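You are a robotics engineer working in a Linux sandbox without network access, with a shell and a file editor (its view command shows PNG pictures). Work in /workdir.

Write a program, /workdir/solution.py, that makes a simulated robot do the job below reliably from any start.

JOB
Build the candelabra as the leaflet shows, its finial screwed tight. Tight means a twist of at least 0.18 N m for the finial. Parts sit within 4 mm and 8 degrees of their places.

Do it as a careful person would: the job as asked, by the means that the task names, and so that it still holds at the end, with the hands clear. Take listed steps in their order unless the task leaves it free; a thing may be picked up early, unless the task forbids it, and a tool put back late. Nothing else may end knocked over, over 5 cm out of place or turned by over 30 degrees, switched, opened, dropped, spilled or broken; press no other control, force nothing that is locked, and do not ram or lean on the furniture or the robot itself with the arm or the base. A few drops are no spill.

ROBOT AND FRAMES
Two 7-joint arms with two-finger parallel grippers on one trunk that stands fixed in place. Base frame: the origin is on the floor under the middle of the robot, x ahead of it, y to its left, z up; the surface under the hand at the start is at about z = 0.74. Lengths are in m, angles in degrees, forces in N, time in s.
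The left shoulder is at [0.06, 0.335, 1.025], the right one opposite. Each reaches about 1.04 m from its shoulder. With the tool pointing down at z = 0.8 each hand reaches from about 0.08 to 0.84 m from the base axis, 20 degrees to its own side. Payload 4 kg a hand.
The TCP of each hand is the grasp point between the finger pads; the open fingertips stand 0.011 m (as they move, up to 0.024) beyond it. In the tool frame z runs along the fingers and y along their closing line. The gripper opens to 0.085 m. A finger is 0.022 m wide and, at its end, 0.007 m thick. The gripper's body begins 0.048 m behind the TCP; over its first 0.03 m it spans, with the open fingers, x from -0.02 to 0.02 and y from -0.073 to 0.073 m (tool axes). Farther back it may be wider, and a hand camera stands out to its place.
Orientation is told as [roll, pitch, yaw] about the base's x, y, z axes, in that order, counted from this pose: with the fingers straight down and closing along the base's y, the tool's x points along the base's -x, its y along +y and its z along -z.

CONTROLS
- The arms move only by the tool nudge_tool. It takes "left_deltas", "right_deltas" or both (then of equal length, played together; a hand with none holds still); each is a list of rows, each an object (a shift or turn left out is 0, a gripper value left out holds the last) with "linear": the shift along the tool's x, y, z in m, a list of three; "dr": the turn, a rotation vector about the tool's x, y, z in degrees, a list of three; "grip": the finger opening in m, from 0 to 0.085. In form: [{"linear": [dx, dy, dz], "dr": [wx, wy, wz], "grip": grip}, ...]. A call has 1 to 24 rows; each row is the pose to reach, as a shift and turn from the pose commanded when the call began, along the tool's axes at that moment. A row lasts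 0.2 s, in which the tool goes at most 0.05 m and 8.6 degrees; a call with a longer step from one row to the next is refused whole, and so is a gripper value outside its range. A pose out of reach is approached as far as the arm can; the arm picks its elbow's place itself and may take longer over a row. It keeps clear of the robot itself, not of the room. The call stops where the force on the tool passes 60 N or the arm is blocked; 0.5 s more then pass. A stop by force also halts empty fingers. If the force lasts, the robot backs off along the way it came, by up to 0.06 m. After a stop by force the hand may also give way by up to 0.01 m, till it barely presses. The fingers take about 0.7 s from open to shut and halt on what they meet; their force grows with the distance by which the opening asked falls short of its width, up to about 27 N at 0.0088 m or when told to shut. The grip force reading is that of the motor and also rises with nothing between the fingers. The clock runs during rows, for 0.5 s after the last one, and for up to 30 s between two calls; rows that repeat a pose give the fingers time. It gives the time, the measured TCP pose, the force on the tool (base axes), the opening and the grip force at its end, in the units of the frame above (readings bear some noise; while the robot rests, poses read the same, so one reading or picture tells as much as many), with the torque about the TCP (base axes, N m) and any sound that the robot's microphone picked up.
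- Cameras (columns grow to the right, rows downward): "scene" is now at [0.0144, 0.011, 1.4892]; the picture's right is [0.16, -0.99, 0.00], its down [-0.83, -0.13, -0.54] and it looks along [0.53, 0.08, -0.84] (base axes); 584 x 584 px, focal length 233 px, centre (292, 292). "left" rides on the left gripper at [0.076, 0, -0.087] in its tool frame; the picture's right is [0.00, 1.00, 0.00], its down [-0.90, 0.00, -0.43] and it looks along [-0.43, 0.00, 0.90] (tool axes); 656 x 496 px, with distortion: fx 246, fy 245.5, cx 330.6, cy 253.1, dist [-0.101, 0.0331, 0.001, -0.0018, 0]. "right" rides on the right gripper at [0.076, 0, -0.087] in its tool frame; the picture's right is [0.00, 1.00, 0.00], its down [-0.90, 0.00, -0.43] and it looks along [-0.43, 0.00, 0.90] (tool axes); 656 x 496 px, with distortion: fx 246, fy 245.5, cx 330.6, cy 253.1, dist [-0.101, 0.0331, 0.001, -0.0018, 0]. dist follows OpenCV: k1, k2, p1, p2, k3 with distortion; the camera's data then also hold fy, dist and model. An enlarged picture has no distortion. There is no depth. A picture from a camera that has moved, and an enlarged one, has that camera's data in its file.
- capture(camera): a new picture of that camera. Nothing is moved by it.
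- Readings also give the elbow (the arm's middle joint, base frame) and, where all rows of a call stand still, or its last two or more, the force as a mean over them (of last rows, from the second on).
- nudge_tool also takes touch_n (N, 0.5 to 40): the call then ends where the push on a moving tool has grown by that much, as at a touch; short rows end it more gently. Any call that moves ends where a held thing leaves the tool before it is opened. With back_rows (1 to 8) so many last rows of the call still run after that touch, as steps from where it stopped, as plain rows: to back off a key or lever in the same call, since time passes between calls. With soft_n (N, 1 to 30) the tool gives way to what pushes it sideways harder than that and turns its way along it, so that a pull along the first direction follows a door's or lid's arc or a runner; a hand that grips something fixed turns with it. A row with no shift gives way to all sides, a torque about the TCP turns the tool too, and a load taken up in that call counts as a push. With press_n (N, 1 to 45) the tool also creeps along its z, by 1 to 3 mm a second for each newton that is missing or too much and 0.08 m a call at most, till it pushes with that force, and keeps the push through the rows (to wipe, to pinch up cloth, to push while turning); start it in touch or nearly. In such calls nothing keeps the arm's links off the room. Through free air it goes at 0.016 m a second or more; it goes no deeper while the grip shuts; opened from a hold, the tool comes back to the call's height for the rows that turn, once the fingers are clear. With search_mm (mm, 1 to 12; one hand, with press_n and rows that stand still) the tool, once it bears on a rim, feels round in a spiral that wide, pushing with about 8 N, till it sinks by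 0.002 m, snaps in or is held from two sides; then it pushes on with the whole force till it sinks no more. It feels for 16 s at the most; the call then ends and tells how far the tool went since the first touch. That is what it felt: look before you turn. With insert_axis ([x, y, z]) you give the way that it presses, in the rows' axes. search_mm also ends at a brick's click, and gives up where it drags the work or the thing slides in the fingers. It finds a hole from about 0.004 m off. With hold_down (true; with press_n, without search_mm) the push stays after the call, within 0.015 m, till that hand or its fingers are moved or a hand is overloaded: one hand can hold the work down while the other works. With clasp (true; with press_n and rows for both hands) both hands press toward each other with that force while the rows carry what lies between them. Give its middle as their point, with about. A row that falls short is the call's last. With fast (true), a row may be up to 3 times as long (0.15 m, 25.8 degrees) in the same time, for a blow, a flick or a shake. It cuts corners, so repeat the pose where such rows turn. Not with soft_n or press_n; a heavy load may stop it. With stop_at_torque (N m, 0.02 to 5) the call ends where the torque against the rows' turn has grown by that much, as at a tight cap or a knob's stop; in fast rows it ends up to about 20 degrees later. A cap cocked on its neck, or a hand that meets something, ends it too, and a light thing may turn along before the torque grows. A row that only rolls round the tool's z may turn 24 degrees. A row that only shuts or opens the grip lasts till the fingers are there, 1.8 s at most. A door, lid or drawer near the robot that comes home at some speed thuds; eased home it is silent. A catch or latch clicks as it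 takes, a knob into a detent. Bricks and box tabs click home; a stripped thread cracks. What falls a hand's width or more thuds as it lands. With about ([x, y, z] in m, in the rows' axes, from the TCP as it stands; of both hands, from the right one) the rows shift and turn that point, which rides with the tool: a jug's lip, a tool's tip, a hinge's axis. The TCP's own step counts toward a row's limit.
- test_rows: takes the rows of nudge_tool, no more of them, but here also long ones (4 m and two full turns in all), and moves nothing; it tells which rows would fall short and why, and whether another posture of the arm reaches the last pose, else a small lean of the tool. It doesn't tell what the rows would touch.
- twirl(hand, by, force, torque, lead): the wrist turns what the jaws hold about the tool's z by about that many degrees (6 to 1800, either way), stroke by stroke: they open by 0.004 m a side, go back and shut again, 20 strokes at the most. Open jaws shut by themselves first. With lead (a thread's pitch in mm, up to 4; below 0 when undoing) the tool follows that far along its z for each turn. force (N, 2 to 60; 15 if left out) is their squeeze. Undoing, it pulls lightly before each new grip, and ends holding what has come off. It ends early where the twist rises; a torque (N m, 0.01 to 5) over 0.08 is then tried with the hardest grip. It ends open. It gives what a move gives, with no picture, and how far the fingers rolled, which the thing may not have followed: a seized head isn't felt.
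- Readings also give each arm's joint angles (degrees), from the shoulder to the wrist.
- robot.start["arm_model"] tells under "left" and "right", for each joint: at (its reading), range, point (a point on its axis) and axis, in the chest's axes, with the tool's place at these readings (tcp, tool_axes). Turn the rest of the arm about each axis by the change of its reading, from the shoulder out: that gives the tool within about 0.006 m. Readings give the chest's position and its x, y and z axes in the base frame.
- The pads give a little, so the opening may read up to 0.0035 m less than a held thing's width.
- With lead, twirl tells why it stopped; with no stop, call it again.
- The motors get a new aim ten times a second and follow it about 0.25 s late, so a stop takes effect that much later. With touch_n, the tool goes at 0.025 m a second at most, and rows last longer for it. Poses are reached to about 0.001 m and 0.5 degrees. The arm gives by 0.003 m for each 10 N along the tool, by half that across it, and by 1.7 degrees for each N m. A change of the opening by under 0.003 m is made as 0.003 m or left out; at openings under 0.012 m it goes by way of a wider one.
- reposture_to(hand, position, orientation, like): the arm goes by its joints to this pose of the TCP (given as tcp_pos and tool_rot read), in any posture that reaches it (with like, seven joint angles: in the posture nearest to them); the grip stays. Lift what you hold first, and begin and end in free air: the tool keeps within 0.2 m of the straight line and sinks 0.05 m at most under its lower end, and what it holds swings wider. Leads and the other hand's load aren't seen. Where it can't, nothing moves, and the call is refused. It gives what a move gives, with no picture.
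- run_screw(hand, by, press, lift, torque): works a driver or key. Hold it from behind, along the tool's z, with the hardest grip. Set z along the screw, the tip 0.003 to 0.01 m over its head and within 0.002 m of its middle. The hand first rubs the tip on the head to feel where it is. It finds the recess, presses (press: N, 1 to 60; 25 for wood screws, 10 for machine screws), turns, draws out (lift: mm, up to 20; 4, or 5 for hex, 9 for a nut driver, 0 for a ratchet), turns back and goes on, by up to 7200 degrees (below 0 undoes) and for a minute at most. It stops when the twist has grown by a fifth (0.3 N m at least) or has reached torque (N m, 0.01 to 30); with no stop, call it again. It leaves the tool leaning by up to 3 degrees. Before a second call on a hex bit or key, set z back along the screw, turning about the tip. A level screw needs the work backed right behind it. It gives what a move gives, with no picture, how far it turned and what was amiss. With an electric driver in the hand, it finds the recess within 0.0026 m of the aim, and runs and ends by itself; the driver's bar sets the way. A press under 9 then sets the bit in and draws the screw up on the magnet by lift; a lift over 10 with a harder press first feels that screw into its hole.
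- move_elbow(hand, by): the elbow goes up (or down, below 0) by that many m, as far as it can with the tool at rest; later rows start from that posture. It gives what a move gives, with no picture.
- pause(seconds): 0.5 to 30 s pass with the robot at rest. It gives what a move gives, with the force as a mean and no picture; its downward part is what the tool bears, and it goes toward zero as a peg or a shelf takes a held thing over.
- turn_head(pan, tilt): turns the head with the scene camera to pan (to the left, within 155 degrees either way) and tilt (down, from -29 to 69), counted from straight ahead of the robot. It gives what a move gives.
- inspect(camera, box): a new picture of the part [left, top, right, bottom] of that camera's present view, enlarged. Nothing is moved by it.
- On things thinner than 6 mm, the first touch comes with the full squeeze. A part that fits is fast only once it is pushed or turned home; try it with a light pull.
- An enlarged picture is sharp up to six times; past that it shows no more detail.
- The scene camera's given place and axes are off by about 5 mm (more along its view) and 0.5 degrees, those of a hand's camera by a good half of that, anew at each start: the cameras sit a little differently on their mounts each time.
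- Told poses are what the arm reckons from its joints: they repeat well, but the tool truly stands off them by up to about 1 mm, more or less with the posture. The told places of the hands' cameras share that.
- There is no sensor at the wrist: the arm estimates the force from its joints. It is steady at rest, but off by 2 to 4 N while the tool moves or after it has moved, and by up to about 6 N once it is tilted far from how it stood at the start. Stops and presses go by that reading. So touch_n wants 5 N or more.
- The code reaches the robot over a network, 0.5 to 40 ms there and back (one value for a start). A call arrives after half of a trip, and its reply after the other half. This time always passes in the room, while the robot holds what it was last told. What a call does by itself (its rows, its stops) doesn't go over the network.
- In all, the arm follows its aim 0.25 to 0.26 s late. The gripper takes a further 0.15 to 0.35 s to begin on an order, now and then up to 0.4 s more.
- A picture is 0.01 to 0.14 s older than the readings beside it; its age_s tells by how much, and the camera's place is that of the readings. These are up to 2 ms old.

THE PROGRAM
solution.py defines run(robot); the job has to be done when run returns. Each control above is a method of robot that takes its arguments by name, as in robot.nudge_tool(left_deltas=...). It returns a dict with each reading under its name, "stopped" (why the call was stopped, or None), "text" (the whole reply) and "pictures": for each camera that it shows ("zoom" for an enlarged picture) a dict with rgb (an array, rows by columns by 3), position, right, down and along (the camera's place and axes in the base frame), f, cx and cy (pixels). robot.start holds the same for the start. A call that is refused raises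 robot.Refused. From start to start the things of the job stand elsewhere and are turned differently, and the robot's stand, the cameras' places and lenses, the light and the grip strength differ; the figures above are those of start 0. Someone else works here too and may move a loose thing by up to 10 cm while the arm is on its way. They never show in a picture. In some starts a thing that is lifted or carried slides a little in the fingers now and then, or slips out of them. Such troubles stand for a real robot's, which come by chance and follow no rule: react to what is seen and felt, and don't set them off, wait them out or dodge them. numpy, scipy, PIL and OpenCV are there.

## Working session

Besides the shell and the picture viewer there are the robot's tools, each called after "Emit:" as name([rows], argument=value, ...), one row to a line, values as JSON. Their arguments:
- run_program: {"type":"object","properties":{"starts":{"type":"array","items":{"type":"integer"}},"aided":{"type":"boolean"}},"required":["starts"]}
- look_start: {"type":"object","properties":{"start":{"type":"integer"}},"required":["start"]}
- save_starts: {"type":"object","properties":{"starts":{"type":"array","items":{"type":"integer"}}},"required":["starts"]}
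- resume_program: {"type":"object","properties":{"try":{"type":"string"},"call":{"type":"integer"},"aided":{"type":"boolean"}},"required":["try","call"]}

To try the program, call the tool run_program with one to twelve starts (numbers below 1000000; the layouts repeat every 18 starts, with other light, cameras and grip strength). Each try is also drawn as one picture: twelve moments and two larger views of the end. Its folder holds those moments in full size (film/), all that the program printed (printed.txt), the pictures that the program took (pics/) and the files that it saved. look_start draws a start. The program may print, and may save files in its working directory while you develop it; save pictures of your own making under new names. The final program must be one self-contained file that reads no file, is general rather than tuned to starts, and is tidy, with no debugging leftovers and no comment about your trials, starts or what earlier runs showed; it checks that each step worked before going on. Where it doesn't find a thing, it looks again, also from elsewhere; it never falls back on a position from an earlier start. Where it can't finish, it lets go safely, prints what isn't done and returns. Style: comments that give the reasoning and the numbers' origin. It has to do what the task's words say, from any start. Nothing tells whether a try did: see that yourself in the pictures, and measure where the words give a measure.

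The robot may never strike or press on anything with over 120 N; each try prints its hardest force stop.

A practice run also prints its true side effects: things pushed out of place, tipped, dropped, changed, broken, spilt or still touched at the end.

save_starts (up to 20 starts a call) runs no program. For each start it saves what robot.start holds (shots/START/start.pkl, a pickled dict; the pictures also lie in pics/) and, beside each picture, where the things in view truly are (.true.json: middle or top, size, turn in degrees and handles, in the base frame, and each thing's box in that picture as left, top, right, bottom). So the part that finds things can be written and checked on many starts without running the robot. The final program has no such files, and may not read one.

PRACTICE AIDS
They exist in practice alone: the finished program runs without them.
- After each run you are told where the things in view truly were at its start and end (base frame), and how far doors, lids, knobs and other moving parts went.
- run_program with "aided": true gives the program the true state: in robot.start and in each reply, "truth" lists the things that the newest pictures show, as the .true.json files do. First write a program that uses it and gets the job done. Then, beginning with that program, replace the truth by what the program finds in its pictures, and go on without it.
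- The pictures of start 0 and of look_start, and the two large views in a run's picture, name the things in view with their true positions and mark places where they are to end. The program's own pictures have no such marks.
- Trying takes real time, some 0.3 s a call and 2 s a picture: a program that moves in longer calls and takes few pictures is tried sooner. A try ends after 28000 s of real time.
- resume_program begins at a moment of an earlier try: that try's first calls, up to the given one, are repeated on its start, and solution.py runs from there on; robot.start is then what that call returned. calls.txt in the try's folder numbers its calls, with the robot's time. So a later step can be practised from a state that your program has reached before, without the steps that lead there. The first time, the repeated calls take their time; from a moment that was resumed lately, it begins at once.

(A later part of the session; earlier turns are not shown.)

```bash
cd /workdir; cat dev/src/60_plan.py
```

```text
# ---------------------------------------------------------------- the things and their places

class Thing:
    def __init__(self, shape, T):
        self.shape, self.T = shape, T
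        self.setbacks = 0  # how often it has failed to go in since it was taken

    @property
    def middle(self):
        return apply(self.T, self.shape.centre)

    @property
    def cloud(self):
        return apply(self.T, self.shape.cloud)

    @property
    def skin(self):
        return apply(self.T, self.shape.skin)

    @property
    def tilt(self):
        return angle(self.T[:3, 2], Z)


class Place:
    """Where a part belongs: at a fixed pose on the part of another place."""

    def __init__(self, shape, base, offset, entry):
        self.shape, self.base, self.offset = shape, base, offset
        self.entry = entry * MM  # how far above its seat the part first meets what it goes on or into
        self.part = None
        self.cover = None        # the place right on top of this one

    @property
    def T(self):
        return self.base.part.T @ self.offset


def places_of_the_leaflet():
    """All places in the leaflet's order; the heights follow from the parts' sizes."""
    foot = Place(FOOT, None, None, 0)
    ball, hub, finial = (Place(shape, foot, pose(Z * height * MM), 148 - height)
                         for shape, height in ((BALL, 60), (HUB, 110), (FINIAL, 136)))
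    arms = [Place(ARM, hub, turn(Z, 90 * k) @ pose(np.array([20.6, 0, 5.6]) * MM), 20.4) for k in range(4)]
    dishes = [Place(DISH, arm, pose(np.array([91, 0, 35.8]) * MM), 24.2) for arm in arms]
    candles = [Place(CANDLE, arm, pose(np.array([91, 0, 40]) * MM), 20) for arm in arms]
    for lower, upper in zip([foot, ball, hub, *arms, *dishes], [ball, hub, finial, *dishes, *candles]):
        lower.cover = upper
    return [foot, ball, hub, finial, *arms, *dishes, *candles]


# ---------------------------------------------------------------- grips

class Grip:
    """A way to hold a shape. `tool` is the tool's pose in the shape's frame.

    The pads close along y on a point that lies `depth` beyond the TCP. The tool comes from the
    shape's top, leaning about y by `pitch`; above 0 that puts the camera over the part.
    """

    def __init__(self, point, y, pitch, depth, width, cost, fine=True):
        z = rot(y, pitch) @ -Z if abs(y[2]) < 0.5 else rot(Z, pitch) @ X
        self.tool = pose(np.array(point) * MM - depth * MM * z, np.c_[np.cross(y, z), y, z])
        self.width, self.cost = width * MM, cost
        self.fine = fine  # good enough to build the part in with


def on_axis(tool):
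    """Whether a tool (in a round part's frame) can twirl it: within 3 degrees and 2 mm of its axis."""
    return angle(tool[:3, 2], -Z) < 3 and np.hypot(*tool[:2, 3]) < 2 * MM


def present_grip(hand):
    """The grip that a hand has on what it holds, after any sliding."""
    grip = copy.copy(hand.grip)
    grip.tool = inverse(hand.hold)
    grip.fine = on_axis(grip.tool) if hand.held.shape is FINIAL else grip.fine
    return grip


def grips_of(thing):
    """The grips worth trying on a thing as it lies, the deeper and straighter ones cheaper."""
    shape, standing = thing.shape, thing.tilt < 35
    level = heading(np.cross(thing.T[2, :3], Z))  # the closing line that is level on a lying part
    around = np.arange(15, 375, 30 if shape is BALL else 15) if standing else (level, level + 180)
    pitches = (0, 30, 45, -30) if standing else (45, -45, 33, -33, 57, -57, 90, -90)

    def round_grips(point, width, depths, azimuths=around, cost=0.0, fine=True):
        return [Grip(point, along(a), p, d, width, cost + 0.3 * k + 0.1 * (p < 0), fine)
                for a in azimuths for p in pitches for k, d in enumerate(depths)]

    if shape is FOOT:
        return round_grips((0, 0, 120), 8, (8,))
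    if shape is BALL:
        return round_grips((0, 0, 25), 49, (6, 12))
    if shape is HUB:
        return round_grips((0, 0, 15), 60, (7, 13, 18))
    if shape is DISH:
        return round_grips((0, 0, 14), 59, (9, 14, 18))
    if shape is CANDLE:
        return round_grips((0, 0, 85), 20, (6,) if standing else (17, 23))
    if shape is FINIAL:
        grips = round_grips((0, 0, 35), 26, (8,) if standing else (14, 20.5))
        for grip in grips:
            grip.fine = on_axis(grip.tool)
        down = heading(-thing.T[2, :3])  # held from end to end, it can only be laid down elsewhere
        return grips + [Grip((0, 0, 30), y, down + lean, depth, 60, 2, False) for y in (Z, -Z)
                        for lean in (0, 20, -20, 35, -35) for depth in (8, 13) if not standing]
    # An arm is built in by the top of its arch, with the peg toward the camera, which then sees the
    # socket. Lying, it is taken by its cup, which has to be closed on in the arm's plane.
    sides = (0, 180, 15, 165, -15, 195)
    cup = round_grips((91, 0, 50), 26.8, (17, 20), around if standing else sides, 1, False)
    arch = [Grip((23, 0, 45), y, p, d, 9.6, 0.3 * k, y is Y) for y in (Y, -Y)
            for p in (0, 20, -20, 35, -35) for k, d in enumerate((8, 15))]
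    return arch + cup if standing else cup


# ---------------------------------------------------------------- planning a pick and a placing

class Plan:
    """A hand takes a thing with a grip and sets it at a goal: a place, or a spot on the table."""

    def __init__(self, hand, thing, grip, rise, goal, place):
        self.hand, self.thing, self.grip, self.rise, self.goal, self.place = hand, thing, grip, rise, goal, place
        self.put = goal @ grip.tool
        self.opening = self.release = None  # how wide the fingers stand before the pick and after the placing

    @property
    def pick(self):
        return self.thing.T @ self.grip.tool

    def lift(self, pick):
        """The way out from the pick: clear of any hole the part stands in, then back along the tool."""
        up = shifted(pick, self.rise)
        return [up, up if self.thing.shape is FOOT else backed(up, 0.04)]

    def over(self, put):
        """Where the part waits above its goal, off to the side so that the camera sees the goal."""
        if self.place is None:
            return shifted(put, 0.035 * Z)
        above, aside = shifted(put, Z * (self.place.entry + 0.022)), -unit(put[:3, 0] * (1, 1, 0))
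        return next((T for d in (0.04, 0.02) if np.isfinite(self.hand.strain(T := shifted(above, d * aside)))), above)


class Room:
    """All that a hand and its load must keep clear of."""

    def __init__(self, things):
        self.points = np.concatenate([t.cloud for t in things])
        self.tall = self.points[self.points[:, 2] > TABLE + 0.1]
        self.tree = cKDTree(self.points)

    def distance(self, points):
        """How near some points come to the things, up to 35 mm."""
        return self.tree.query(points, distance_upper_bound=0.035)[0].min(initial=0.035)

    def rise(self, thing):
        """The shift that takes a thing 7 mm clear of whatever it stands in, on or against."""
        up, heights = thing.T[:3, 2] if thing.tilt < 12 else Z, np.arange(0.008, 0.1, 0.004)
        return up * next((h for h in heights if self.distance(thing.cloud + up * h) > 7 * MM), heights[-1])

    def clearance(self, hand, T, opening, load=None):
        """The least distance of hand, forearm and load (points in the tool frame) from the things and the table."""
        boxes = hand_boxes(opening)
        least = min(headroom(boxes, T) + 2 * MM, gap(boxes, T, self.points))
        if load is not None:
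            load = apply(T, load)
            least = min(least, self.distance(load) - 4 * MM, load[:, 2].min() - TABLE + 0.005)
        # The forearm is 0.05 m in radius; as much again at the elbow, whose place the robot picks.
        _, elbow, wrist, _ = hand.links(T[:3, 3], T[:3, 2])
        share = np.clip((self.tall - wrist) @ (elbow - wrist) / hand.FORE ** 2, 0, 1)
        distance = np.linalg.norm(self.tall - wrist - share[:, None] * (elbow - wrist), axis=1)
        return (distance - 0.055 - 0.05 * share).min(initial=least)

    def along(self, hand, path, opening, load=None, enough=0.0):
        """The least clearance along a path; the search ends at the first that isn't enough."""
        least = 1
        for T in [path[0]] + steps(path, 0.015, 8):
            least = min(least, self.clearance(hand, T, opening, load))
            if least < enough:
                break
        return least

    def sidestep(self, hand, T, opening, load):
        """The nearest pose beside T from which the way up is free, if there is one."""
        least = min(0.012, self.clearance(hand, T, opening, load) - 2 * MM)
        for distance, bearing in [(0, 0), *itertools.product((0.04, 0.08, 0.12), range(0, 360, 45))]:
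            S = shifted(T, distance * along(bearing))
            if (np.isfinite(hand.strain(S)) and self.along(hand, [S, shifted(S, 0.15 * Z)], opening, load, 0.018) > 0.018
                    and self.along(hand, [T, S], opening, load, least) > least):
                return S
        return T

    def routes(self, hand, A, B, opening, load=None):
        """The free ways between two poses as rows: first the wide and low ones, last those round a corner.

        The arm follows 0.25 s late and cuts corners by about half a row, so narrow ways get short rows.
        """
        ends = [self.clearance(hand, T, opening, load) for T in (A, B)]
        for spare, widening, round_corners in ((0.025, 0.3, False), (0.012, 0.1, False), (0.012, 0, True)):
            out, back = (self.sidestep(hand, T, opening, load) if round_corners else T for T in (A, B))
            for height in np.arange(min(A[2, 3], B[2, 3]), TABLE + 0.46, 0.035):
                path = [A, *hand.route(out, back, height), B]
                if all(self.clearance(hand, T, opening, load)
                       > min(spare, *(end - 2 * MM + widening * apart(T, E)[0] for end, E in zip(ends, (A, B))))
                       for T in steps(path, 0.02, 10)):
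                    yield steps(path, 1.8 * spare, 8)


def plans(hands, thing, goals, others, troubles=0):
    """The workable plans for a thing, the best first. Goals are (pose, place or None, cost).

    After troubles the grips' costs are shuffled a little, so that what failed isn't simply repeated.
    """
    shape, room = thing.shape, Room(others)
    holders = [hand for hand in hands if hand.held is thing]
    grips = [present_grip(hand) for hand in holders] or grips_of(thing)
    grips = [g for g in grips if goals and (g.fine or goals[0][1] is None)]
    if not grips:
        return
    hands, rise = holders or hands, room.rise(thing)
    tools = np.array([g.tool for g in grips])
    picks, puts = thing.T @ tools, np.array([g[0] for g in goals]) @ tools[:, None]
    heights = np.array([0.035 if place is None else place.entry + 0.03 for _, place, _ in goals])
    random, costs = np.random.default_rng(troubles), []
    for hand in hands:
        # Turning and travelling cost time, and the hand that is at work already is the nearer one.
        rolls = hand.roll(picks)
        first = (hand.strain_about(picks) + [g.cost for g in grips] + min(troubles, 4) * 0.4 * random.random(len(grips))
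                 + abs(rolls - hand.roll(hand.tool)) / 900 + np.linalg.norm(thing.middle - hand.tool[:3, 3]) / 2)
        first = np.zeros(1) if holders else first
        costs.append(first[:, None] + hand.strain_about(puts, heights) + [g[2] for g in goals]
                     + abs(hand.roll(puts) - rolls[:, None]) / 900)
    costs = np.array(costs)
    checked = {}

    def freedom(plan, at, T, way, load):
        """The best opening for the fingers at a pose, and the clearance on the ways in and out."""
        key = (plan.hand.side, T is plan.goal, *np.round(at[:3].ravel(), 3))
        if key not in checked:
            width, own = plan.grip.width, apply(T, shape.cloud)
            best = (-1, 0)
            if gap(hand_boxes(width + 3 * MM), at, own) > 0:
                for spare in (0.018, 0.009):
                    opening = min(width + spare, FULL)
                    free = room.along(plan.hand, [at, backed(at, HOVER)], opening)
                    free = min(free, *(3 * MM + gap(hand_boxes(opening), backed(at, d), own) for d in (0, 0.015, 0.03)))
                    best = max(best, (free, opening), key=lambda b: min(b[0], 7 * MM))
                    if best[0] > 7 * MM or best[0] < -0.01:
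                        break
            if best[0] > 0:
                best = min(best[0], room.along(plan.hand, [at, *way], width),
                           room.clearance(plan.hand, way[-1], width, load)), best[1]
            checked[key] = best
        return checked[key]

    waiting = []
    for index in np.argsort(costs, axis=None)[:np.isfinite(costs).sum()]:
        while waiting and waiting[0][0] <= costs.flat[index]:
            yield heapq.heappop(waiting)[2]
        h, g, k = np.unravel_index(index, costs.shape)
        plan = Plan(hands[h], thing, grips[g], rise, *goals[k][:2])
        load = apply(inverse(plan.grip.tool), shape.cloud)
        at_pick, plan.opening = (1, None) if holders else freedom(plan, plan.pick, thing.T, plan.lift(plan.pick), load)
        if at_pick < 2.5 * MM:
            continue
        at_goal, plan.release = freedom(plan, plan.put, plan.goal, [shifted(plan.put, Z * heights[k]), plan.over(plan.put)], load)
        if at_goal >= 2.5 * MM:
            plan.cost = costs.flat[index] + sum(max(0, 1 - free / (7 * MM)) for free in (at_pick, at_goal))
            heapq.heappush(waiting, (plan.cost, index, plan))
    while waiting:
        yield heapq.heappop(waiting)[2]
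```

```bash
cd /workdir; cat dev/src/70_bench.py
```

```text
# ---------------------------------------------------------------- knowing where things are

KIT = {LEAFLET: 1, RACK: 1, BLOCK: 1, FOOT: 1, CANDLE: 4, HUB: 1, DISH: 4, ARM: 4, FINIAL: 1, BALL: 1}
FURNITURE = (LEAFLET, RACK, BLOCK)


def skins(things):
    return np.concatenate([t.skin for t in things if t.shape not in (BALL, LEAFLET)] + [np.zeros((0, 3))])


def cube(middle, half):
    return middle + half * np.array(list(itertools.product((-1, 1), repeat=3)))


class Bench:
    """The two hands, and what is known of the table and the things on it."""

    def __init__(self, robot):
        self.robot = robot
        readings = dict(robot.start)
        self.hands = [Hand(robot, readings, side) for side in ("left", "right")]
        self.places = places_of_the_leaflet()
        self.things = []
        self.table = None              # its outline
        self.head = None               # the last view of the head camera
        self.gone = []                 # things that a close look didn't find where they seemed to be
        self.head_error = np.zeros(3)  # what has to be added to a place seen by the head camera

    @property
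    def foot(self):
        return self.places[0].part

    @property
    def built(self):
        return [p.part for p in self.places if p.part]

    @property
    def holder(self):
        return next((hand for hand in self.hands if hand.held), None)

    def loose(self, shape=None):
        return [t for t in self.things if t not in self.built and t.shape not in FURNITURE and shape in (None, t.shape)]

    def others(self, thing):
        return [t for t in self.things if t is not thing]

    def near(self, thing, distance):
        return [t for t in self.others(thing) if all(t is not hand.held for hand in self.hands)
                and np.linalg.norm(t.middle - thing.middle) < distance + t.shape.radius]

    def missing(self, known=None):
        shapes = [t.shape for t in (self.things if known is None else known)]
        return [shape for shape, count in KIT.items() for _ in range(count - shapes.count(shape))]

    # -------- travelling

    def make_room(self, hand):
        """Only one hand is over the table at a time."""
        for other in self.hands:
            if other is not hand and apart(other.tool, other.park)[0] > 0.02:
                self.travel(other, other.park)

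    def travel(self, hand, goal, grip=None):
        """Bring a hand, and what it holds, to a pose."""
        if goal is not hand.park:
            self.make_room(hand)
        distance, degrees = apart(hand.tool, goal)
        if distance < 2 * MM and degrees < 1 and grip is None:
            return
        load = apply(hand.hold, hand.held.shape.cloud) if hand.held else None
        if self.things:
            routes = Room(self.others(hand.held)).routes(hand, hand.tool, goal, max(hand.opening, grip or 0), load)
            path = next(filter(hand.can_follow, itertools.islice(routes, 8)), None)
        else:
            path = steps(hand.route(hand.tool, goal, hand.park[2, 3]), 0.045, 8)
        if path is None:
            raise Trouble(f"no free way for the {hand.side} hand")
        hand.move(path, grip=grip)

    def viewpoint(self, hand, point, distance, roll=None, slant=(0.2, 0)):
        """A free pose, fingers down, with the camera about that far above a point.

        `slant` moves the camera along the tool's x and y, as a share of the distance.
        """
        room = Room(self.others(hand.held))
        roll = np.clip(hand.roll(hand.tool), -100, 100) if roll is None else roll
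        for more in (0, 0.05, 0.1, 0.15, 0.2):
            position = point + (distance + more + CAMERA[2]) * Z
            axes = hand.compose(hand.within_reach(position, -Z), -Z, roll)[:3, :2]
            T = hand.compose(hand.within_reach(position + axes @ (distance * np.array(slant) - CAMERA[:2]), -Z), -Z, roll)
            if room.clearance(hand, T, FULL) > 0.025:
                break
        return T

    # -------- finding things

    def search(self, view, shapes, known):
        """The things of these shapes that a view shows besides some known ones."""
        finder, things = Finder(view, self.table), []
        for thing in known:
            finder.strike(thing.shape, thing.T)
        for shape in dict.fromkeys(shapes):
            found = []
            for holder in (t for t in [*known, *things] if shape is CANDLE and t.shape is BLOCK):
                # Candles in their block hide each other, so its holes are tried, the nearest first.
                holes = apply(holder.T, np.array([(x, 0, 6) for x in (-87, -29, 29, 87)]) * MM)
                for hole in sorted(holes, key=lambda p: np.linalg.norm(p - view.T[:3, 3])):
                    T, quality = fit_pose(CANDLE, [view], pose(hole), spread(2, 0.5))
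                    if finder.merit(CANDLE, T, quality) > CANDLE.least and len(found) < shapes.count(CANDLE):
                        found.append((T, finder.merit(CANDLE, T, quality)))
                        finder.strike(CANDLE, T)
            found += finder.find(shape, shapes.count(shape) - len(found), self.table)
            things += [Thing(shape, T) for T, _ in found]
            log("found", shape.name, [(np.round(apply(T, shape.centre), 3).tolist(), round(m, 2)) for T, m in found])
        return things

    def head_view(self):
        """The whole table, pieced together from enlarged pictures of the head camera."""
        for hand in self.hands:
            self.travel(hand, hand.park)
        self.hands[0].call("turn_head", pan=3, tilt=56)
        tiles = [self.robot.inspect(camera="scene", box=[u, v, u + 150, v + 150])["pictures"]["zoom"]
                 for v in (150, 285) for u in (82, 217, 352)]
        view = self.head = View(mosaic(tiles), np.eye(4))
        view.T = shifted(view.T, self.head_error)
        if self.table is None:
            self.table = Finder(view).table_outline()
        keep(view, [], "head")
        return view

    def renew(self, old, new):
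        """Put things that were found anew in the place of the old ones. Returns those that are no longer seen."""
        unseen = []
        for thing in old:
            same = [t for t in new if t.shape is thing.shape and np.linalg.norm(t.middle - thing.middle) < 0.015]
            if not same:
                unseen.append(thing)
            elif apart(same[0].T, thing.T)[1] < 15:
                same[0].T = thing.T  # it may have been measured from near by
        self.things = [t for t in self.things if t not in old] + new
        return unseen

    def find_fixtures(self, view):
        """Find the furniture in the head's view, and the foot if it has moved. What is built goes along with it."""
        furniture = self.search(view, FURNITURE, [])
        self.renew([t for t in self.things if t.shape in (new.shape for new in furniture)], furniture)
        if self.foot and not self.stands_still(view):
            for foot in self.search(view, [FOOT], furniture):
                move = pose((foot.middle - self.foot.middle) * (1, 1, 0))
                for thing in self.built:
                    thing.T = move @ thing.T

    def find_parts(self, view, askew=()):
        """Find the parts that lie on the table in the head's view. Returns those that are no longer seen."""
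        old = [t for t in self.loose() if t not in askew and all(t is not hand.held for hand in self.hands)]
        known = [t for t in self.things if t not in old]
        return self.renew(old, self.search(view, self.missing(known), known + self.gone))

    def survey(self):
        view = self.head_view()
        self.find_fixtures(view)
        self.find_parts(view)

    def sweep(self, first=()):
        """Look for what is missing from above with the hands' cameras: at some points, then all over the table."""
        for x, y in [*(p[:2] for p in first), *itertools.product((0.38, 0.62), (0.39, 0.13, -0.13, -0.39))]:
            if not self.missing():
                break
            hand, point = self.hands[int(y < 0)], np.array([x, y, TABLE])
            self.travel(hand, self.viewpoint(hand, point, 0.42), FULL)
            view = hand.look(cube(point, (0.19, 0.19, 0.02)))
            keep(view, [], "sweep")
            self.things += self.search(view, self.missing(), self.things)

    def stands_still(self, view):
        others = skins([t for t in self.built if t is not self.foot])
        T, quality = fit_pose(FOOT, [view], self.foot.T, spread((3, 3, 0.3), 0.1), others=others)
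        log("  foot still?", np.round((T - self.foot.T)[:3, 3] * 1e3, 1), round(quality, 2))
        return quality > 0.4 and apart(T, self.foot.T)[0] < 5 * MM

    def calibrate(self, hand):
        """Learn how a hand's camera really sits, from the foot seen with the wrist turned four ways."""
        for _ in range(3):
            views, seen = [], []
            for roll, slant in ((-125, (0.3, 0.35)), (-45, (-0.1, -0.3)), (35, (0, 0.3)), (125, (0.3, -0.35))):
                self.travel(hand, self.viewpoint(hand, self.foot.T[:3, 3], 0.28, roll * hand.sign, slant), FULL)
                views.append(hand.look(np.r_[cube(self.foot.T[:3, 3], (0.09, 0.09, 0)), self.foot.cloud]))
                seen.append(Finder(views[-1]).refine(FOOT, self.foot.T)[0][:3, 3])
            guess, others = np.mean(seen, axis=0), skins(self.near(self.foot, 0.1))

            def correction(x):
                return nudged(np.eye(4), x, np.eye(4))

            def place(x):
                return [inverse(v.told @ correction(x)) @ pose(np.r_[guess[:2], TABLE] + x[6:]) for v in views]

            x, quality = fit(FOOT, views, place, np.r_[spread(4, 0.4), 0.01, 0.01, 0.0004], None,
                             [apply(inverse(v.T), others) for v in views], (9, 6, 4, 2.5, 1.5, 1, 0.6, 0.6))
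            for v, T in zip(views, place(x)): keep(v, [(FOOT, v.T @ T)], "cal")
            log("calibrate", hand.side, np.round(x[:3] * 1e3, 1), np.round(np.degrees(x[3:6]), 2), np.round(guess + x[6:], 4), round(quality, 2))
            if quality > 0.45:
                hand.correction = correction(x)
                return np.r_[guess[:2] + x[6:8], TABLE]
            self.survey()
        raise Trouble("the foot can't be made out with the hand's camera")

    def locate(self, finder, thing, guess):
        """Fit a loose thing anew near a guess; returns the merit of the fit, its quality and the pose."""
        shape, view, others = thing.shape, finder.view, skins(self.near(thing, 0.1))
        T = finder.refine(shape, guess)[0]
        T, quality = fit_pose(shape, [view], T, shape.unrest, others=others, tries=6, enough=shape.good)
        if quality < shape.good or shape is ARM:  # it may rest on something, up to the rack's 26 mm nearer
            sight = unit(view.T[:3, 3] - apply(T, shape.centre))
            freer = max((fit_pose(shape, [view], shifted(T, sight * nearer), spread(4, 8), others=others, tries=3, enough=0.7)
                         for nearer in np.arange(0, 0.031, 0.006)), key=lambda f: f[1])
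            if freer[1] > quality + 0.05:  # a freer fit always finds a little more
                T, quality = freer
        merit = finder.merit(shape, T, quality)
        log("  locate", shape.name, np.round((apply(T, shape.centre) - thing.middle) * 1e3, 1), "at", np.round(apply(T, shape.centre), 4), "tilt", round(angle(T[:3, 2], Z), 1), "q", round(quality, 2), "merit", round(merit, 2))
        return merit, quality, T

    def close_look(self, hand, thing):
        """Look at a loose thing and its neighbours from where the hand is; tells whether it is still there."""
        view = hand.look(np.r_[cube(thing.middle, (0.09, 0.09, 0)), thing.cloud])
        finder, shape = Finder(view, self.table), thing.shape
        neighbours = self.near(thing, 0.07)
        for other in neighbours:
            share = view.shows(apply(finder.seen_from, other.cloud)).mean()
            if other not in self.built and share > (0.4 if other.shape in FURNITURE else 0.9):
                T, quality = fit_pose(other.shape, [view], other.T, other.shape.unrest, others=skins(self.near(other, 0.1)))
                if quality > other.shape.good and apart(T, other.T)[0] < 0.01:
                    other.T = T
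        merit, quality, T = self.locate(finder, thing, thing.T)
        clear = quality > 0.75 and merit > 0.5 * shape.least  # its edges leave no doubt
        if not clear and merit < 2 * shape.least:  # it may lie otherwise than it seemed from afar
            for other in neighbours:
                finder.strike(other.shape, other.T)
            square = cv2.convexHull(cube(thing.middle, 0.04 + shape.radius)[:, :2].astype(np.float32))
            fits = [self.locate(finder, thing, guess) for guess, _ in finder.copy().find(shape, 1, square)]
            merit, _, T = max([(merit, quality, T)] + fits, key=lambda f: f[0])
        keep(view, [(shape, T)] + [(t.shape, t.T) for t in neighbours], "look_" + shape.name)
        if there := clear or merit > shape.least:
            thing.T = T
        return there

    def side_view(self, hand):
        """What a hand holds, in an enlarged picture of the head camera."""
        lens = self.robot.start["pictures"]["scene"]
        seen = apply(inverse(self.head.T), hand.held.middle)
        middle = np.clip(lens["f"] * seen[:2] / seen[2] + (lens["cx"], lens["cy"]), 50, lens["rgb"].shape[0] - 50).astype(int)
        picture = self.robot.inspect(camera="scene", box=[int(v) for v in (*(middle - 48), *(middle + 48))])["pictures"]["zoom"]
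        view = View(picture, np.eye(4), hand.tool, hand_boxes(hand.opening))
        view.T = shifted(view.T, self.head_error)
        return view

    def in_hand(self, hand, view):
        """Measure how the held part sits in the fingers, where it may have slid; tells whether that worked."""
        shape, guess, frame = hand.held.shape, view.tool @ hand.hold, view.tool @ pose(Z * 0.01)
        # The hand's camera sees an arm edge-on, so the head's is asked too. That may be 2 mm off here.
        views = [view, self.side_view(hand)] if shape is ARM else [view]

        def place(x):
            return [inverse(v.T) @ shifted(nudged(guess, x, frame), x[6:] * (v is not view)) for v in views]

        # It slides and swivels between the pads; out of their plane it can hardly turn.
        sigma = np.r_[spread((2, 0.8, 3), (0.7, 4, 0.1 if hand.grip.fine else 1.5)), [2 * MM] * 3]
        x, quality = fit_often(shape, views, place, sigma, None, 24, shape.good)
        T = nudged(guess, x, frame)
        change = apart(hand.hold, inverse(view.tool) @ T)
        log("  in hand", shape.name, np.round((inverse(view.tool) @ T - hand.hold)[:3, 3] * 1e3, 1), round(change[1], 1), "q", round(quality, 2), np.round(x[6:] * 1e3, 1))
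        if shape is ARM: keep_pair(views, guess, T, hand)
        if quality < 0.5 * shape.good:
            keep(view, [(shape, T)], "lost_" + shape.name)
            return False
        hand.hold, hand.held.T = inverse(view.tool) @ T, T
        return True
```

```bash
cd /workdir; sed -n 1,300p dev/src/80_job.py
```

```text
# ---------------------------------------------------------------- the job

QUARTER = sorted(range(-40, 41, 10), key=abs)  # turns that cover the hub's quarter-turn symmetry


class Job(Bench):

    def __init__(self, robot):
        super().__init__(robot)
        self.ready = False  # whether the things are found and the cameras calibrated
        self.tight = False  # whether the finial has been screwed down
        self.troubles = 0   # how many there have been since the last part went in
        self.used = []      # the spots where parts have been set down

    # -------- choosing what to do

    def reach(self, point):
        """The level distance of a point from the nearer shoulder."""
        return min(np.hypot(*(point[:2] - hand.shoulder[:2])) for hand in self.hands)

    def hub_turn(self):
        """The hub's heading at which the arms will be in easy reach and over nothing else."""
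        around = cKDTree(Room([t for t in self.things if t.shape not in (FOOT, BALL, HUB, FINIAL, RACK)]).points[:, :2])

        def cost(yaw):
            cups = self.foot.T[:3, 3] + 0.112 * np.array([along(yaw + 90 * k) for k in range(4)])
            return max(0, max(map(self.reach, cups)) - 0.6) + 0.5 * max(0, 0.08 - around.query(cups[:, :2])[0].min())

        return min(range(0, 90, 5), key=cost)

    def seats(self, thing):
        """The goals at which a part can be built in: each free place, at each turn that suits it."""
        goals = []
        for place in (p for p in self.places if p.shape is thing.shape and not p.part):
            T = pose(place.T[:3, 3], rot(Z, self.hub_turn())) if thing.shape is HUB else place.T
            spins = {ARM: (0,), HUB: range(0, 360, 90)}.get(thing.shape, ROUND)
            # Far candles first: later the arm would have to reach over the near ones.
            nearness = 3 * (1 - self.reach(T[:3, 3])) * (thing.shape is CANDLE)
            goals += [(T @ turn(Z, spin), place, nearness) for spin in spins]
        return goals

    def free_room(self, thing):
        """A function that tells how far a point (x, y) is from other things and from the table's edge."""
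        tree = cKDTree(Room(self.others(thing)).points[:, :2])
        return lambda xy: min(tree.query(xy)[0], cv2.pointPolygonTest(self.table, tuple(xy), True))

    def spots(self, thing, standing):
        """Goals on free stretches of the table that are in easy reach: upright, or lying as it does now."""
        shape, room, rated = thing.shape, self.free_room(thing), []
        size = 0.02 if shape is CANDLE and standing else shape.radius
        for xy in itertools.product(np.arange(0.25, 0.72, 0.03), np.arange(-0.45, 0.46, 0.03)):
            if (free := room(xy)) > 0.02 + min(size, 0.035):
                reach = [np.hypot(*(xy - hand.shoulder[:2])) for hand in self.hands]
                under_the_arms = np.hypot(*(xy - self.foot.middle[:2])) < 0.16 + size
                # A spot that was used before may be the reason why the part has to be moved again.
                again = sum(np.hypot(*(xy - other)) < 0.1 for other in self.used)
                rated.append((8 * max(0.06 + size - free, 0) + 3 * max(abs(min(reach) - 0.5) - 0.1, 0) + under_the_arms
                              + 0.5 * again + np.hypot(*(xy - thing.middle[:2])), max(reach) < 0.68, xy))
        chosen = []
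        for cost, shared, xy in sorted(rated):  # closer together where a part can pass from hand to hand
            if all(np.hypot(*np.subtract(xy, other)) > (0.04 if shared else 0.08) for _, other in chosen):
                chosen.append((cost, xy))
        up, around = shape.upright if standing else thing.T[2, :3], Room(self.others(thing))
        goals = [(resting(shape, up, yaw, xy), None, cost) for cost, xy in chosen for yaw in ROUND]
        return [goal for goal in goals if around.distance(apply(goal[0], shape.cloud[::4])) > 0.018]

    def twirl_strain(self, hand, axis):
        """How awkward it is for a hand to hold the finial straight over the start of the thread."""
        return hand.strain_about(hand.compose(np.r_[axis[:2], TABLE + 0.186], -Z, 0))

    def stands(self, foot):
        """Goals for the foot at which the finial can be twirled and to which the straight way is free."""
        room, goals = self.free_room(foot), []
        for bearing in ROUND:
            for distance in np.arange(0.01, 0.2, 0.01):
                T = shifted(foot.T, distance * along(bearing))
                if room(T[:2, 3]) < 0.078:  # its radius is 0.07
                    break
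                strain = min(self.twirl_strain(hand, T[:3, 3]) for hand in self.hands)
                if strain < 0.7:
                    goals.append((T, None, strain + 10 * distance))
        return goals

    def onward(self, thing, goals, finals):
        """Those goals on the table from which a part could go on to one of the final ones, with that cost added."""
        if not goals or not finals:
            return []
        poses, ends = (np.array([goal[0] for goal in some]) for some in (goals, finals))
        room, costs = Room(self.others(thing)), np.full(len(goals), np.inf)
        grips = [grip for grip in grips_of(Thing(thing.shape, poses[0])) if grip.fine or finals[0][1] is None]
        for hand, grip in itertools.product(self.hands, grips):
            puts = ends @ grip.tool
            strains = hand.strain_about(puts)
            for k in np.argsort(strains)[:4]:
                if np.isfinite(strains[k]) and room.clearance(hand, puts[k], grip.width + 0.009) > 3 * MM:
                    costs = np.minimum(costs, hand.strain_about(poses @ grip.tool) + strains[k] + grip.cost)
                    break
        return [(T, None, cost + more) for (T, _, cost), more in zip(goals, costs) if np.isfinite(more)]

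    def first_plan(self, thing, goals):
        """The best plan that the robot itself thinks it can follow."""
        room = Room(self.others(thing))
        for plan in itertools.islice(plans(self.hands, thing, goals, self.others(thing), self.troubles), 30):
            hand, lift = plan.hand, plan.lift(plan.pick)
            if hand.held is thing:
                there, start = [], hand.tool
            elif there := next(Room(self.things).routes(hand, hand.tool, hand.hover(plan.pick), plan.opening), None):
                there, start = [*there, plan.pick, lift[0]], lift[1]
            else:
                log("  no way there", hand.side)
                continue
            load = apply(inverse(plan.grip.tool), thing.shape.cloud)
            carry = next(room.routes(hand, start, plan.over(plan.put), plan.grip.width, load), None)
            if carry:
                self.make_room(hand)
                if hand.can_follow([*there, start, *carry, plan.put, hand.hover(plan.put)]):
                    return plan
            if not carry: log("  no carry", hand.side)
        return None

    def plan_in(self, thing):
        return self.first_plan(thing, self.stands(thing) if thing.shape is FOOT else self.seats(thing))

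    def plan_aside(self, thing):
        """Stand a part up on a free spot, or else lay it where it can be stood up."""
        return self.first_plan(thing, self.spots(thing, True)) or self.first_plan(thing, self.spots(thing, False))

    def plan_any(self, thing):
        """Build a part in; else stand it where that can be done; else lay it where it can be stood up."""
        if plan := self.plan_in(thing):
            return plan
        upright = self.spots(thing, True)
        plan = self.first_plan(thing, self.onward(thing, upright, self.seats(thing)))
        if plan or thing.tilt < 35:
            return plan
        return self.first_plan(thing, upright) or self.first_plan(thing, self.onward(thing, self.spots(thing, False), upright))

    def overhung(self):
        """The loose parts that a hand couldn't reach straight from above once the arms are in."""
        arms = cKDTree(np.concatenate([apply(p.T, ARM.cloud) for p in self.places if p.shape is ARM])[:, :2])
        return [t for t in self.loose() if t.shape is not ARM and arms.query(t.middle[:2])[0] < 0.075]

    def choices(self, shape):
        """The things that might be taken next toward a part of this shape, and how each is to be planned for."""
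        if shape is FOOT:
            parts = [self.foot]
        else:
            # The parts nearest to the foot go first, before the candelabra spreads over them.
            parts = sorted(self.loose(shape), key=lambda t: np.linalg.norm(t.middle - self.foot.middle))
        if shape is ARM and len(self.built) == 4:
            for thing in self.overhung():
                yield thing, self.plan_aside
        for thing in parts:
            yield thing, self.plan_in if shape is FOOT else self.plan_any
        for part in parts:  # they are hemmed in
            neighbours = [t for t in self.near(part, 0.07 + shape.radius) if t in self.loose()]
            for thing in sorted(neighbours, key=lambda t: np.linalg.norm(t.middle - part.middle)):
                yield thing, self.plan_aside

    # -------- taking and setting down

    def grasp(self, plan, planner):
        """Look at a thing from just above and close the fingers on it. Returns the plan that was followed."""
        thing, looked = plan.thing, False
        for _ in range(5):
            hand, hover = plan.hand, plan.hand.hover(plan.pick)
            log("plan", thing.shape.name, hand.side, "tilt", round(angle(plan.pick[:3, 2], -Z)), round(angle(plan.put[:3, 2], -Z)), "roll", round(hand.roll(plan.pick)), round(hand.roll(plan.put)), "open", round(plan.opening, 3), round(plan.release, 3), "cost", round(plan.cost, 2), "to", np.round(plan.goal[:3, 3], 3), bool(plan.place), "rise", round(plan.rise[2], 3))
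            distance, degrees = apart(hand.tool, hover)
            if looked and distance < 0.035 and degrees < 32:
                break
            self.travel(hand, hover, plan.opening)
            before = thing.T
            if not self.close_look(hand, thing):
                self.gone.append(Thing(thing.shape, thing.T))
                raise Trouble(f"the {thing.shape.name} isn't where it was")
            distance, degrees = apart(before, thing.T)
            if not looked or distance > 2 * MM or degrees > 3:  # else the plan has been borne out
                plan, looked = planner(thing), True
            if plan is None:
                raise Trouble(f"the {thing.shape.name} can't be taken as it lies")
        else:
            raise Trouble(f"no grip on the {thing.shape.name} bears a closer look")
        hand.move([hover, backed(plan.pick, 0.05)], 0.025, plan.opening)
        hand.move([plan.pick], 0.005, touch_n=8)
        hand.set_fingers(0)
        log("  gripped", hand.opening, posture_text(hand))
        if not hand.grips(plan.grip.width):
            hand.set_fingers(plan.opening)
            raise Trouble(f"the fingers didn't close on the {thing.shape.name}")
        return plan

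    def take(self, plan):
        """Lift a thing that has been grasped, and bring it to its goal."""
        hand, plan.thing.setbacks = plan.hand, 0
        hand.held, hand.grip, hand.hold = plan.thing, plan.grip, inverse(plan.grip.tool)
        up, back = plan.lift(hand.tool)
        hand.move([up], 0.008)
        hand.move([back], 0.02)
        self.deliver(plan)

    def shift_foot(self, plan):
        """The foot is so heavy that the arm gives by 8 mm. It is raised just clear and set down in one move."""
        hand, by, up = plan.hand, (plan.goal - self.foot.T)[:3, 3] * (1, 1, 0), 0.014 * Z
        path = [shifted(hand.tool, shift) for shift in (0, up, up + by, by)]
        try:
            hand.play(steps(path, max(4 * MM, (np.linalg.norm(by) + 0.03) / 20), 8))
        finally:
            self.foot.T = pose(np.r_[(hand.tool @ inverse(plan.grip.tool))[:2, 3], TABLE])
            self.let_go(hand, plan.release)
        self.measure(hand.look(self.foot.cloud), self.foot)

    def lower(self, hand, goal, entry):
        """Bring the held part down onto a goal until it touches, slowly at the mouth and at the seat."""
        put, up = goal @ inverse(hand.hold), goal[:3, 2] if entry else Z
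        hand.move([shifted(put, up * (entry + 0.02)), shifted(put, up * (entry + 4 * MM))], 0.015)
        log("  above", np.round((hand.tool[:3, 3] - put[:3, 3]) * 1e3, 1))
        # The arm stops 0.25 s late and is 3.3 N/mm stiff: at 1 mm a row it adds 4 N to the 6 N of the touch.
        mouth = np.arange(entry + 2.5 * MM, max(entry - 5 * MM, 3 * MM), -1.5 * MM)
        shaft = np.arange(entry - 8 * MM, 4 * MM, -4 * MM)
        heights = np.r_[mouth, shaft, np.arange(3 * MM, -2.1 * MM, -1 * MM)]
        stopped = hand.play([shifted(put, up * h) for h in heights], touch_n=6)
        log("  lowered", np.round((hand.tool[:3, 3] - put[:3, 3]) * 1e3, 1), stopped and stopped[30:62], hand.readings[hand.side + "_wrist_force"], posture_text(hand))
        self.check_hold(hand)

    @staticmethod
    def check_hold(hand):
        if not hand.grips(hand.grip.width):
            raise Trouble(f"the {hand.held.shape.name} has slipped in the fingers")

    @staticmethod
    def let_go(hand, opening):
        """Open the fingers and draw them back; the part stays where it was held."""
        hand.held = None
        hand.set_fingers(opening)
        hand.move([backed(hand.tool, 0.03), hand.hover(hand.tool)], 0.02)

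    @staticmethod
    def nearest_turn(thing, goal):
        """A round part fits at any turn about its axis: keep the one it has."""
        if thing.shape is ARM:
            return goal
        return pose(goal[:3, 3], swing(thing.T[:3, 2], goal[:3, 2]) @ thing.T[:3, :3])

    def deliver(self, plan):
        """Carry the held part to its goal, and aim by one picture that shows them both."""
        hand, thing, place = plan.hand, plan.thing, plan.place
        self.travel(hand, plan.over(plan.put))
        target = place.base.part.cloud if place else apply(plan.goal, thing.shape.cloud)
        view = hand.look(np.r_[thing.cloud, target])
        seen = self.in_hand(hand, view)
        distance, degrees = apart(inverse(hand.hold), plan.grip.tool)
        if distance > 5 * MM or degrees > 6 or (place and not present_grip(hand).fine):
            log("  SLID", round(distance * 1e3, 1), round(degrees, 1))
            return  # it has slid too far for this plan's clearances
        if place is None:
            keep(view, [(thing.shape, thing.T)], "down_" + thing.shape.name)
            self.set_down(plan, seen)
        elif seen:
            self.measure(view, place.base.part)
            self.insert(plan)
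        else:
            thing.setbacks += 2

    def set_down(self, plan, seen):
        """If the part wasn't seen in the fingers, it may hang lower, and the table is felt for from higher up."""
        hand, thing = plan.hand, plan.thing
        goal = self.nearest_turn(thing, plan.goal)
        self.lower(hand, goal, 0 if seen else 0.02)
        if seen and (thing.T - goal)[2, 3] > 8 * MM:
            raise Trouble(f"something is in the way where the {thing.shape.name} was to be set down")
        self.let_go(hand, plan.release)
        self.used.append(thing.middle[:2])

    # -------- building in

    def measure(self, view, base, turns=None):
        """Fit a built part, and carry the rest of the candelabra along. A hub is tried at `turns`, if given."""
        others = skins([t for t in self.built if t is not base] + [hand.held for hand in self.hands if hand.held])
        # Foot and hub stand level at known heights; an arm hangs in its socket with some play.
        sigma = spread((3, 3, 0.3), (0.4, 0.4, 2)) if base.shape is ARM else spread((3, 3, 0.01), (0.01, 0.01, 3 if turns else 0.01))
        T, quality = max((fit_pose(base.shape, [view], base.T @ turn(Z, degrees), sigma, others=others, tries=10, enough=0.5)
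                          for degrees in turns or (0,)), key=lambda f: f[1])
        log("  base", base.shape.name, np.round((T - base.T)[:3, 3] * 1e3, 1), round(apart(T, base.T)[1], 1), "at", np.round(T[:3, 3], 4), "q", round(quality, 2))
        keep(view, [(base.shape, T)] + [(h.held.shape, h.held.T) for h in self.hands if h.held], "over_" + base.shape.name, others)
        if quality < 0.3:
            raise Trouble(f"the {base.shape.name} isn't where it was")
        if base.shape is ARM:
            move, riders = T @ inverse(base.T), [p.part for p in self.places[1:] if p.part and p.base.part is base]
        else:
            move, riders = pose((T - base.T)[:3, 3] * (1, 1, 0)), self.built
        for thing in riders:
            thing.T = move @ thing.T
        base.T = T

    def measure_turn(self, views):
        """Find how the hub is turned: by its arms, which show that far better, or else by its sockets."""
        hub = self.places[2].part
        arms = [p.offset for p in self.places if p.shape is ARM and p.part]
```

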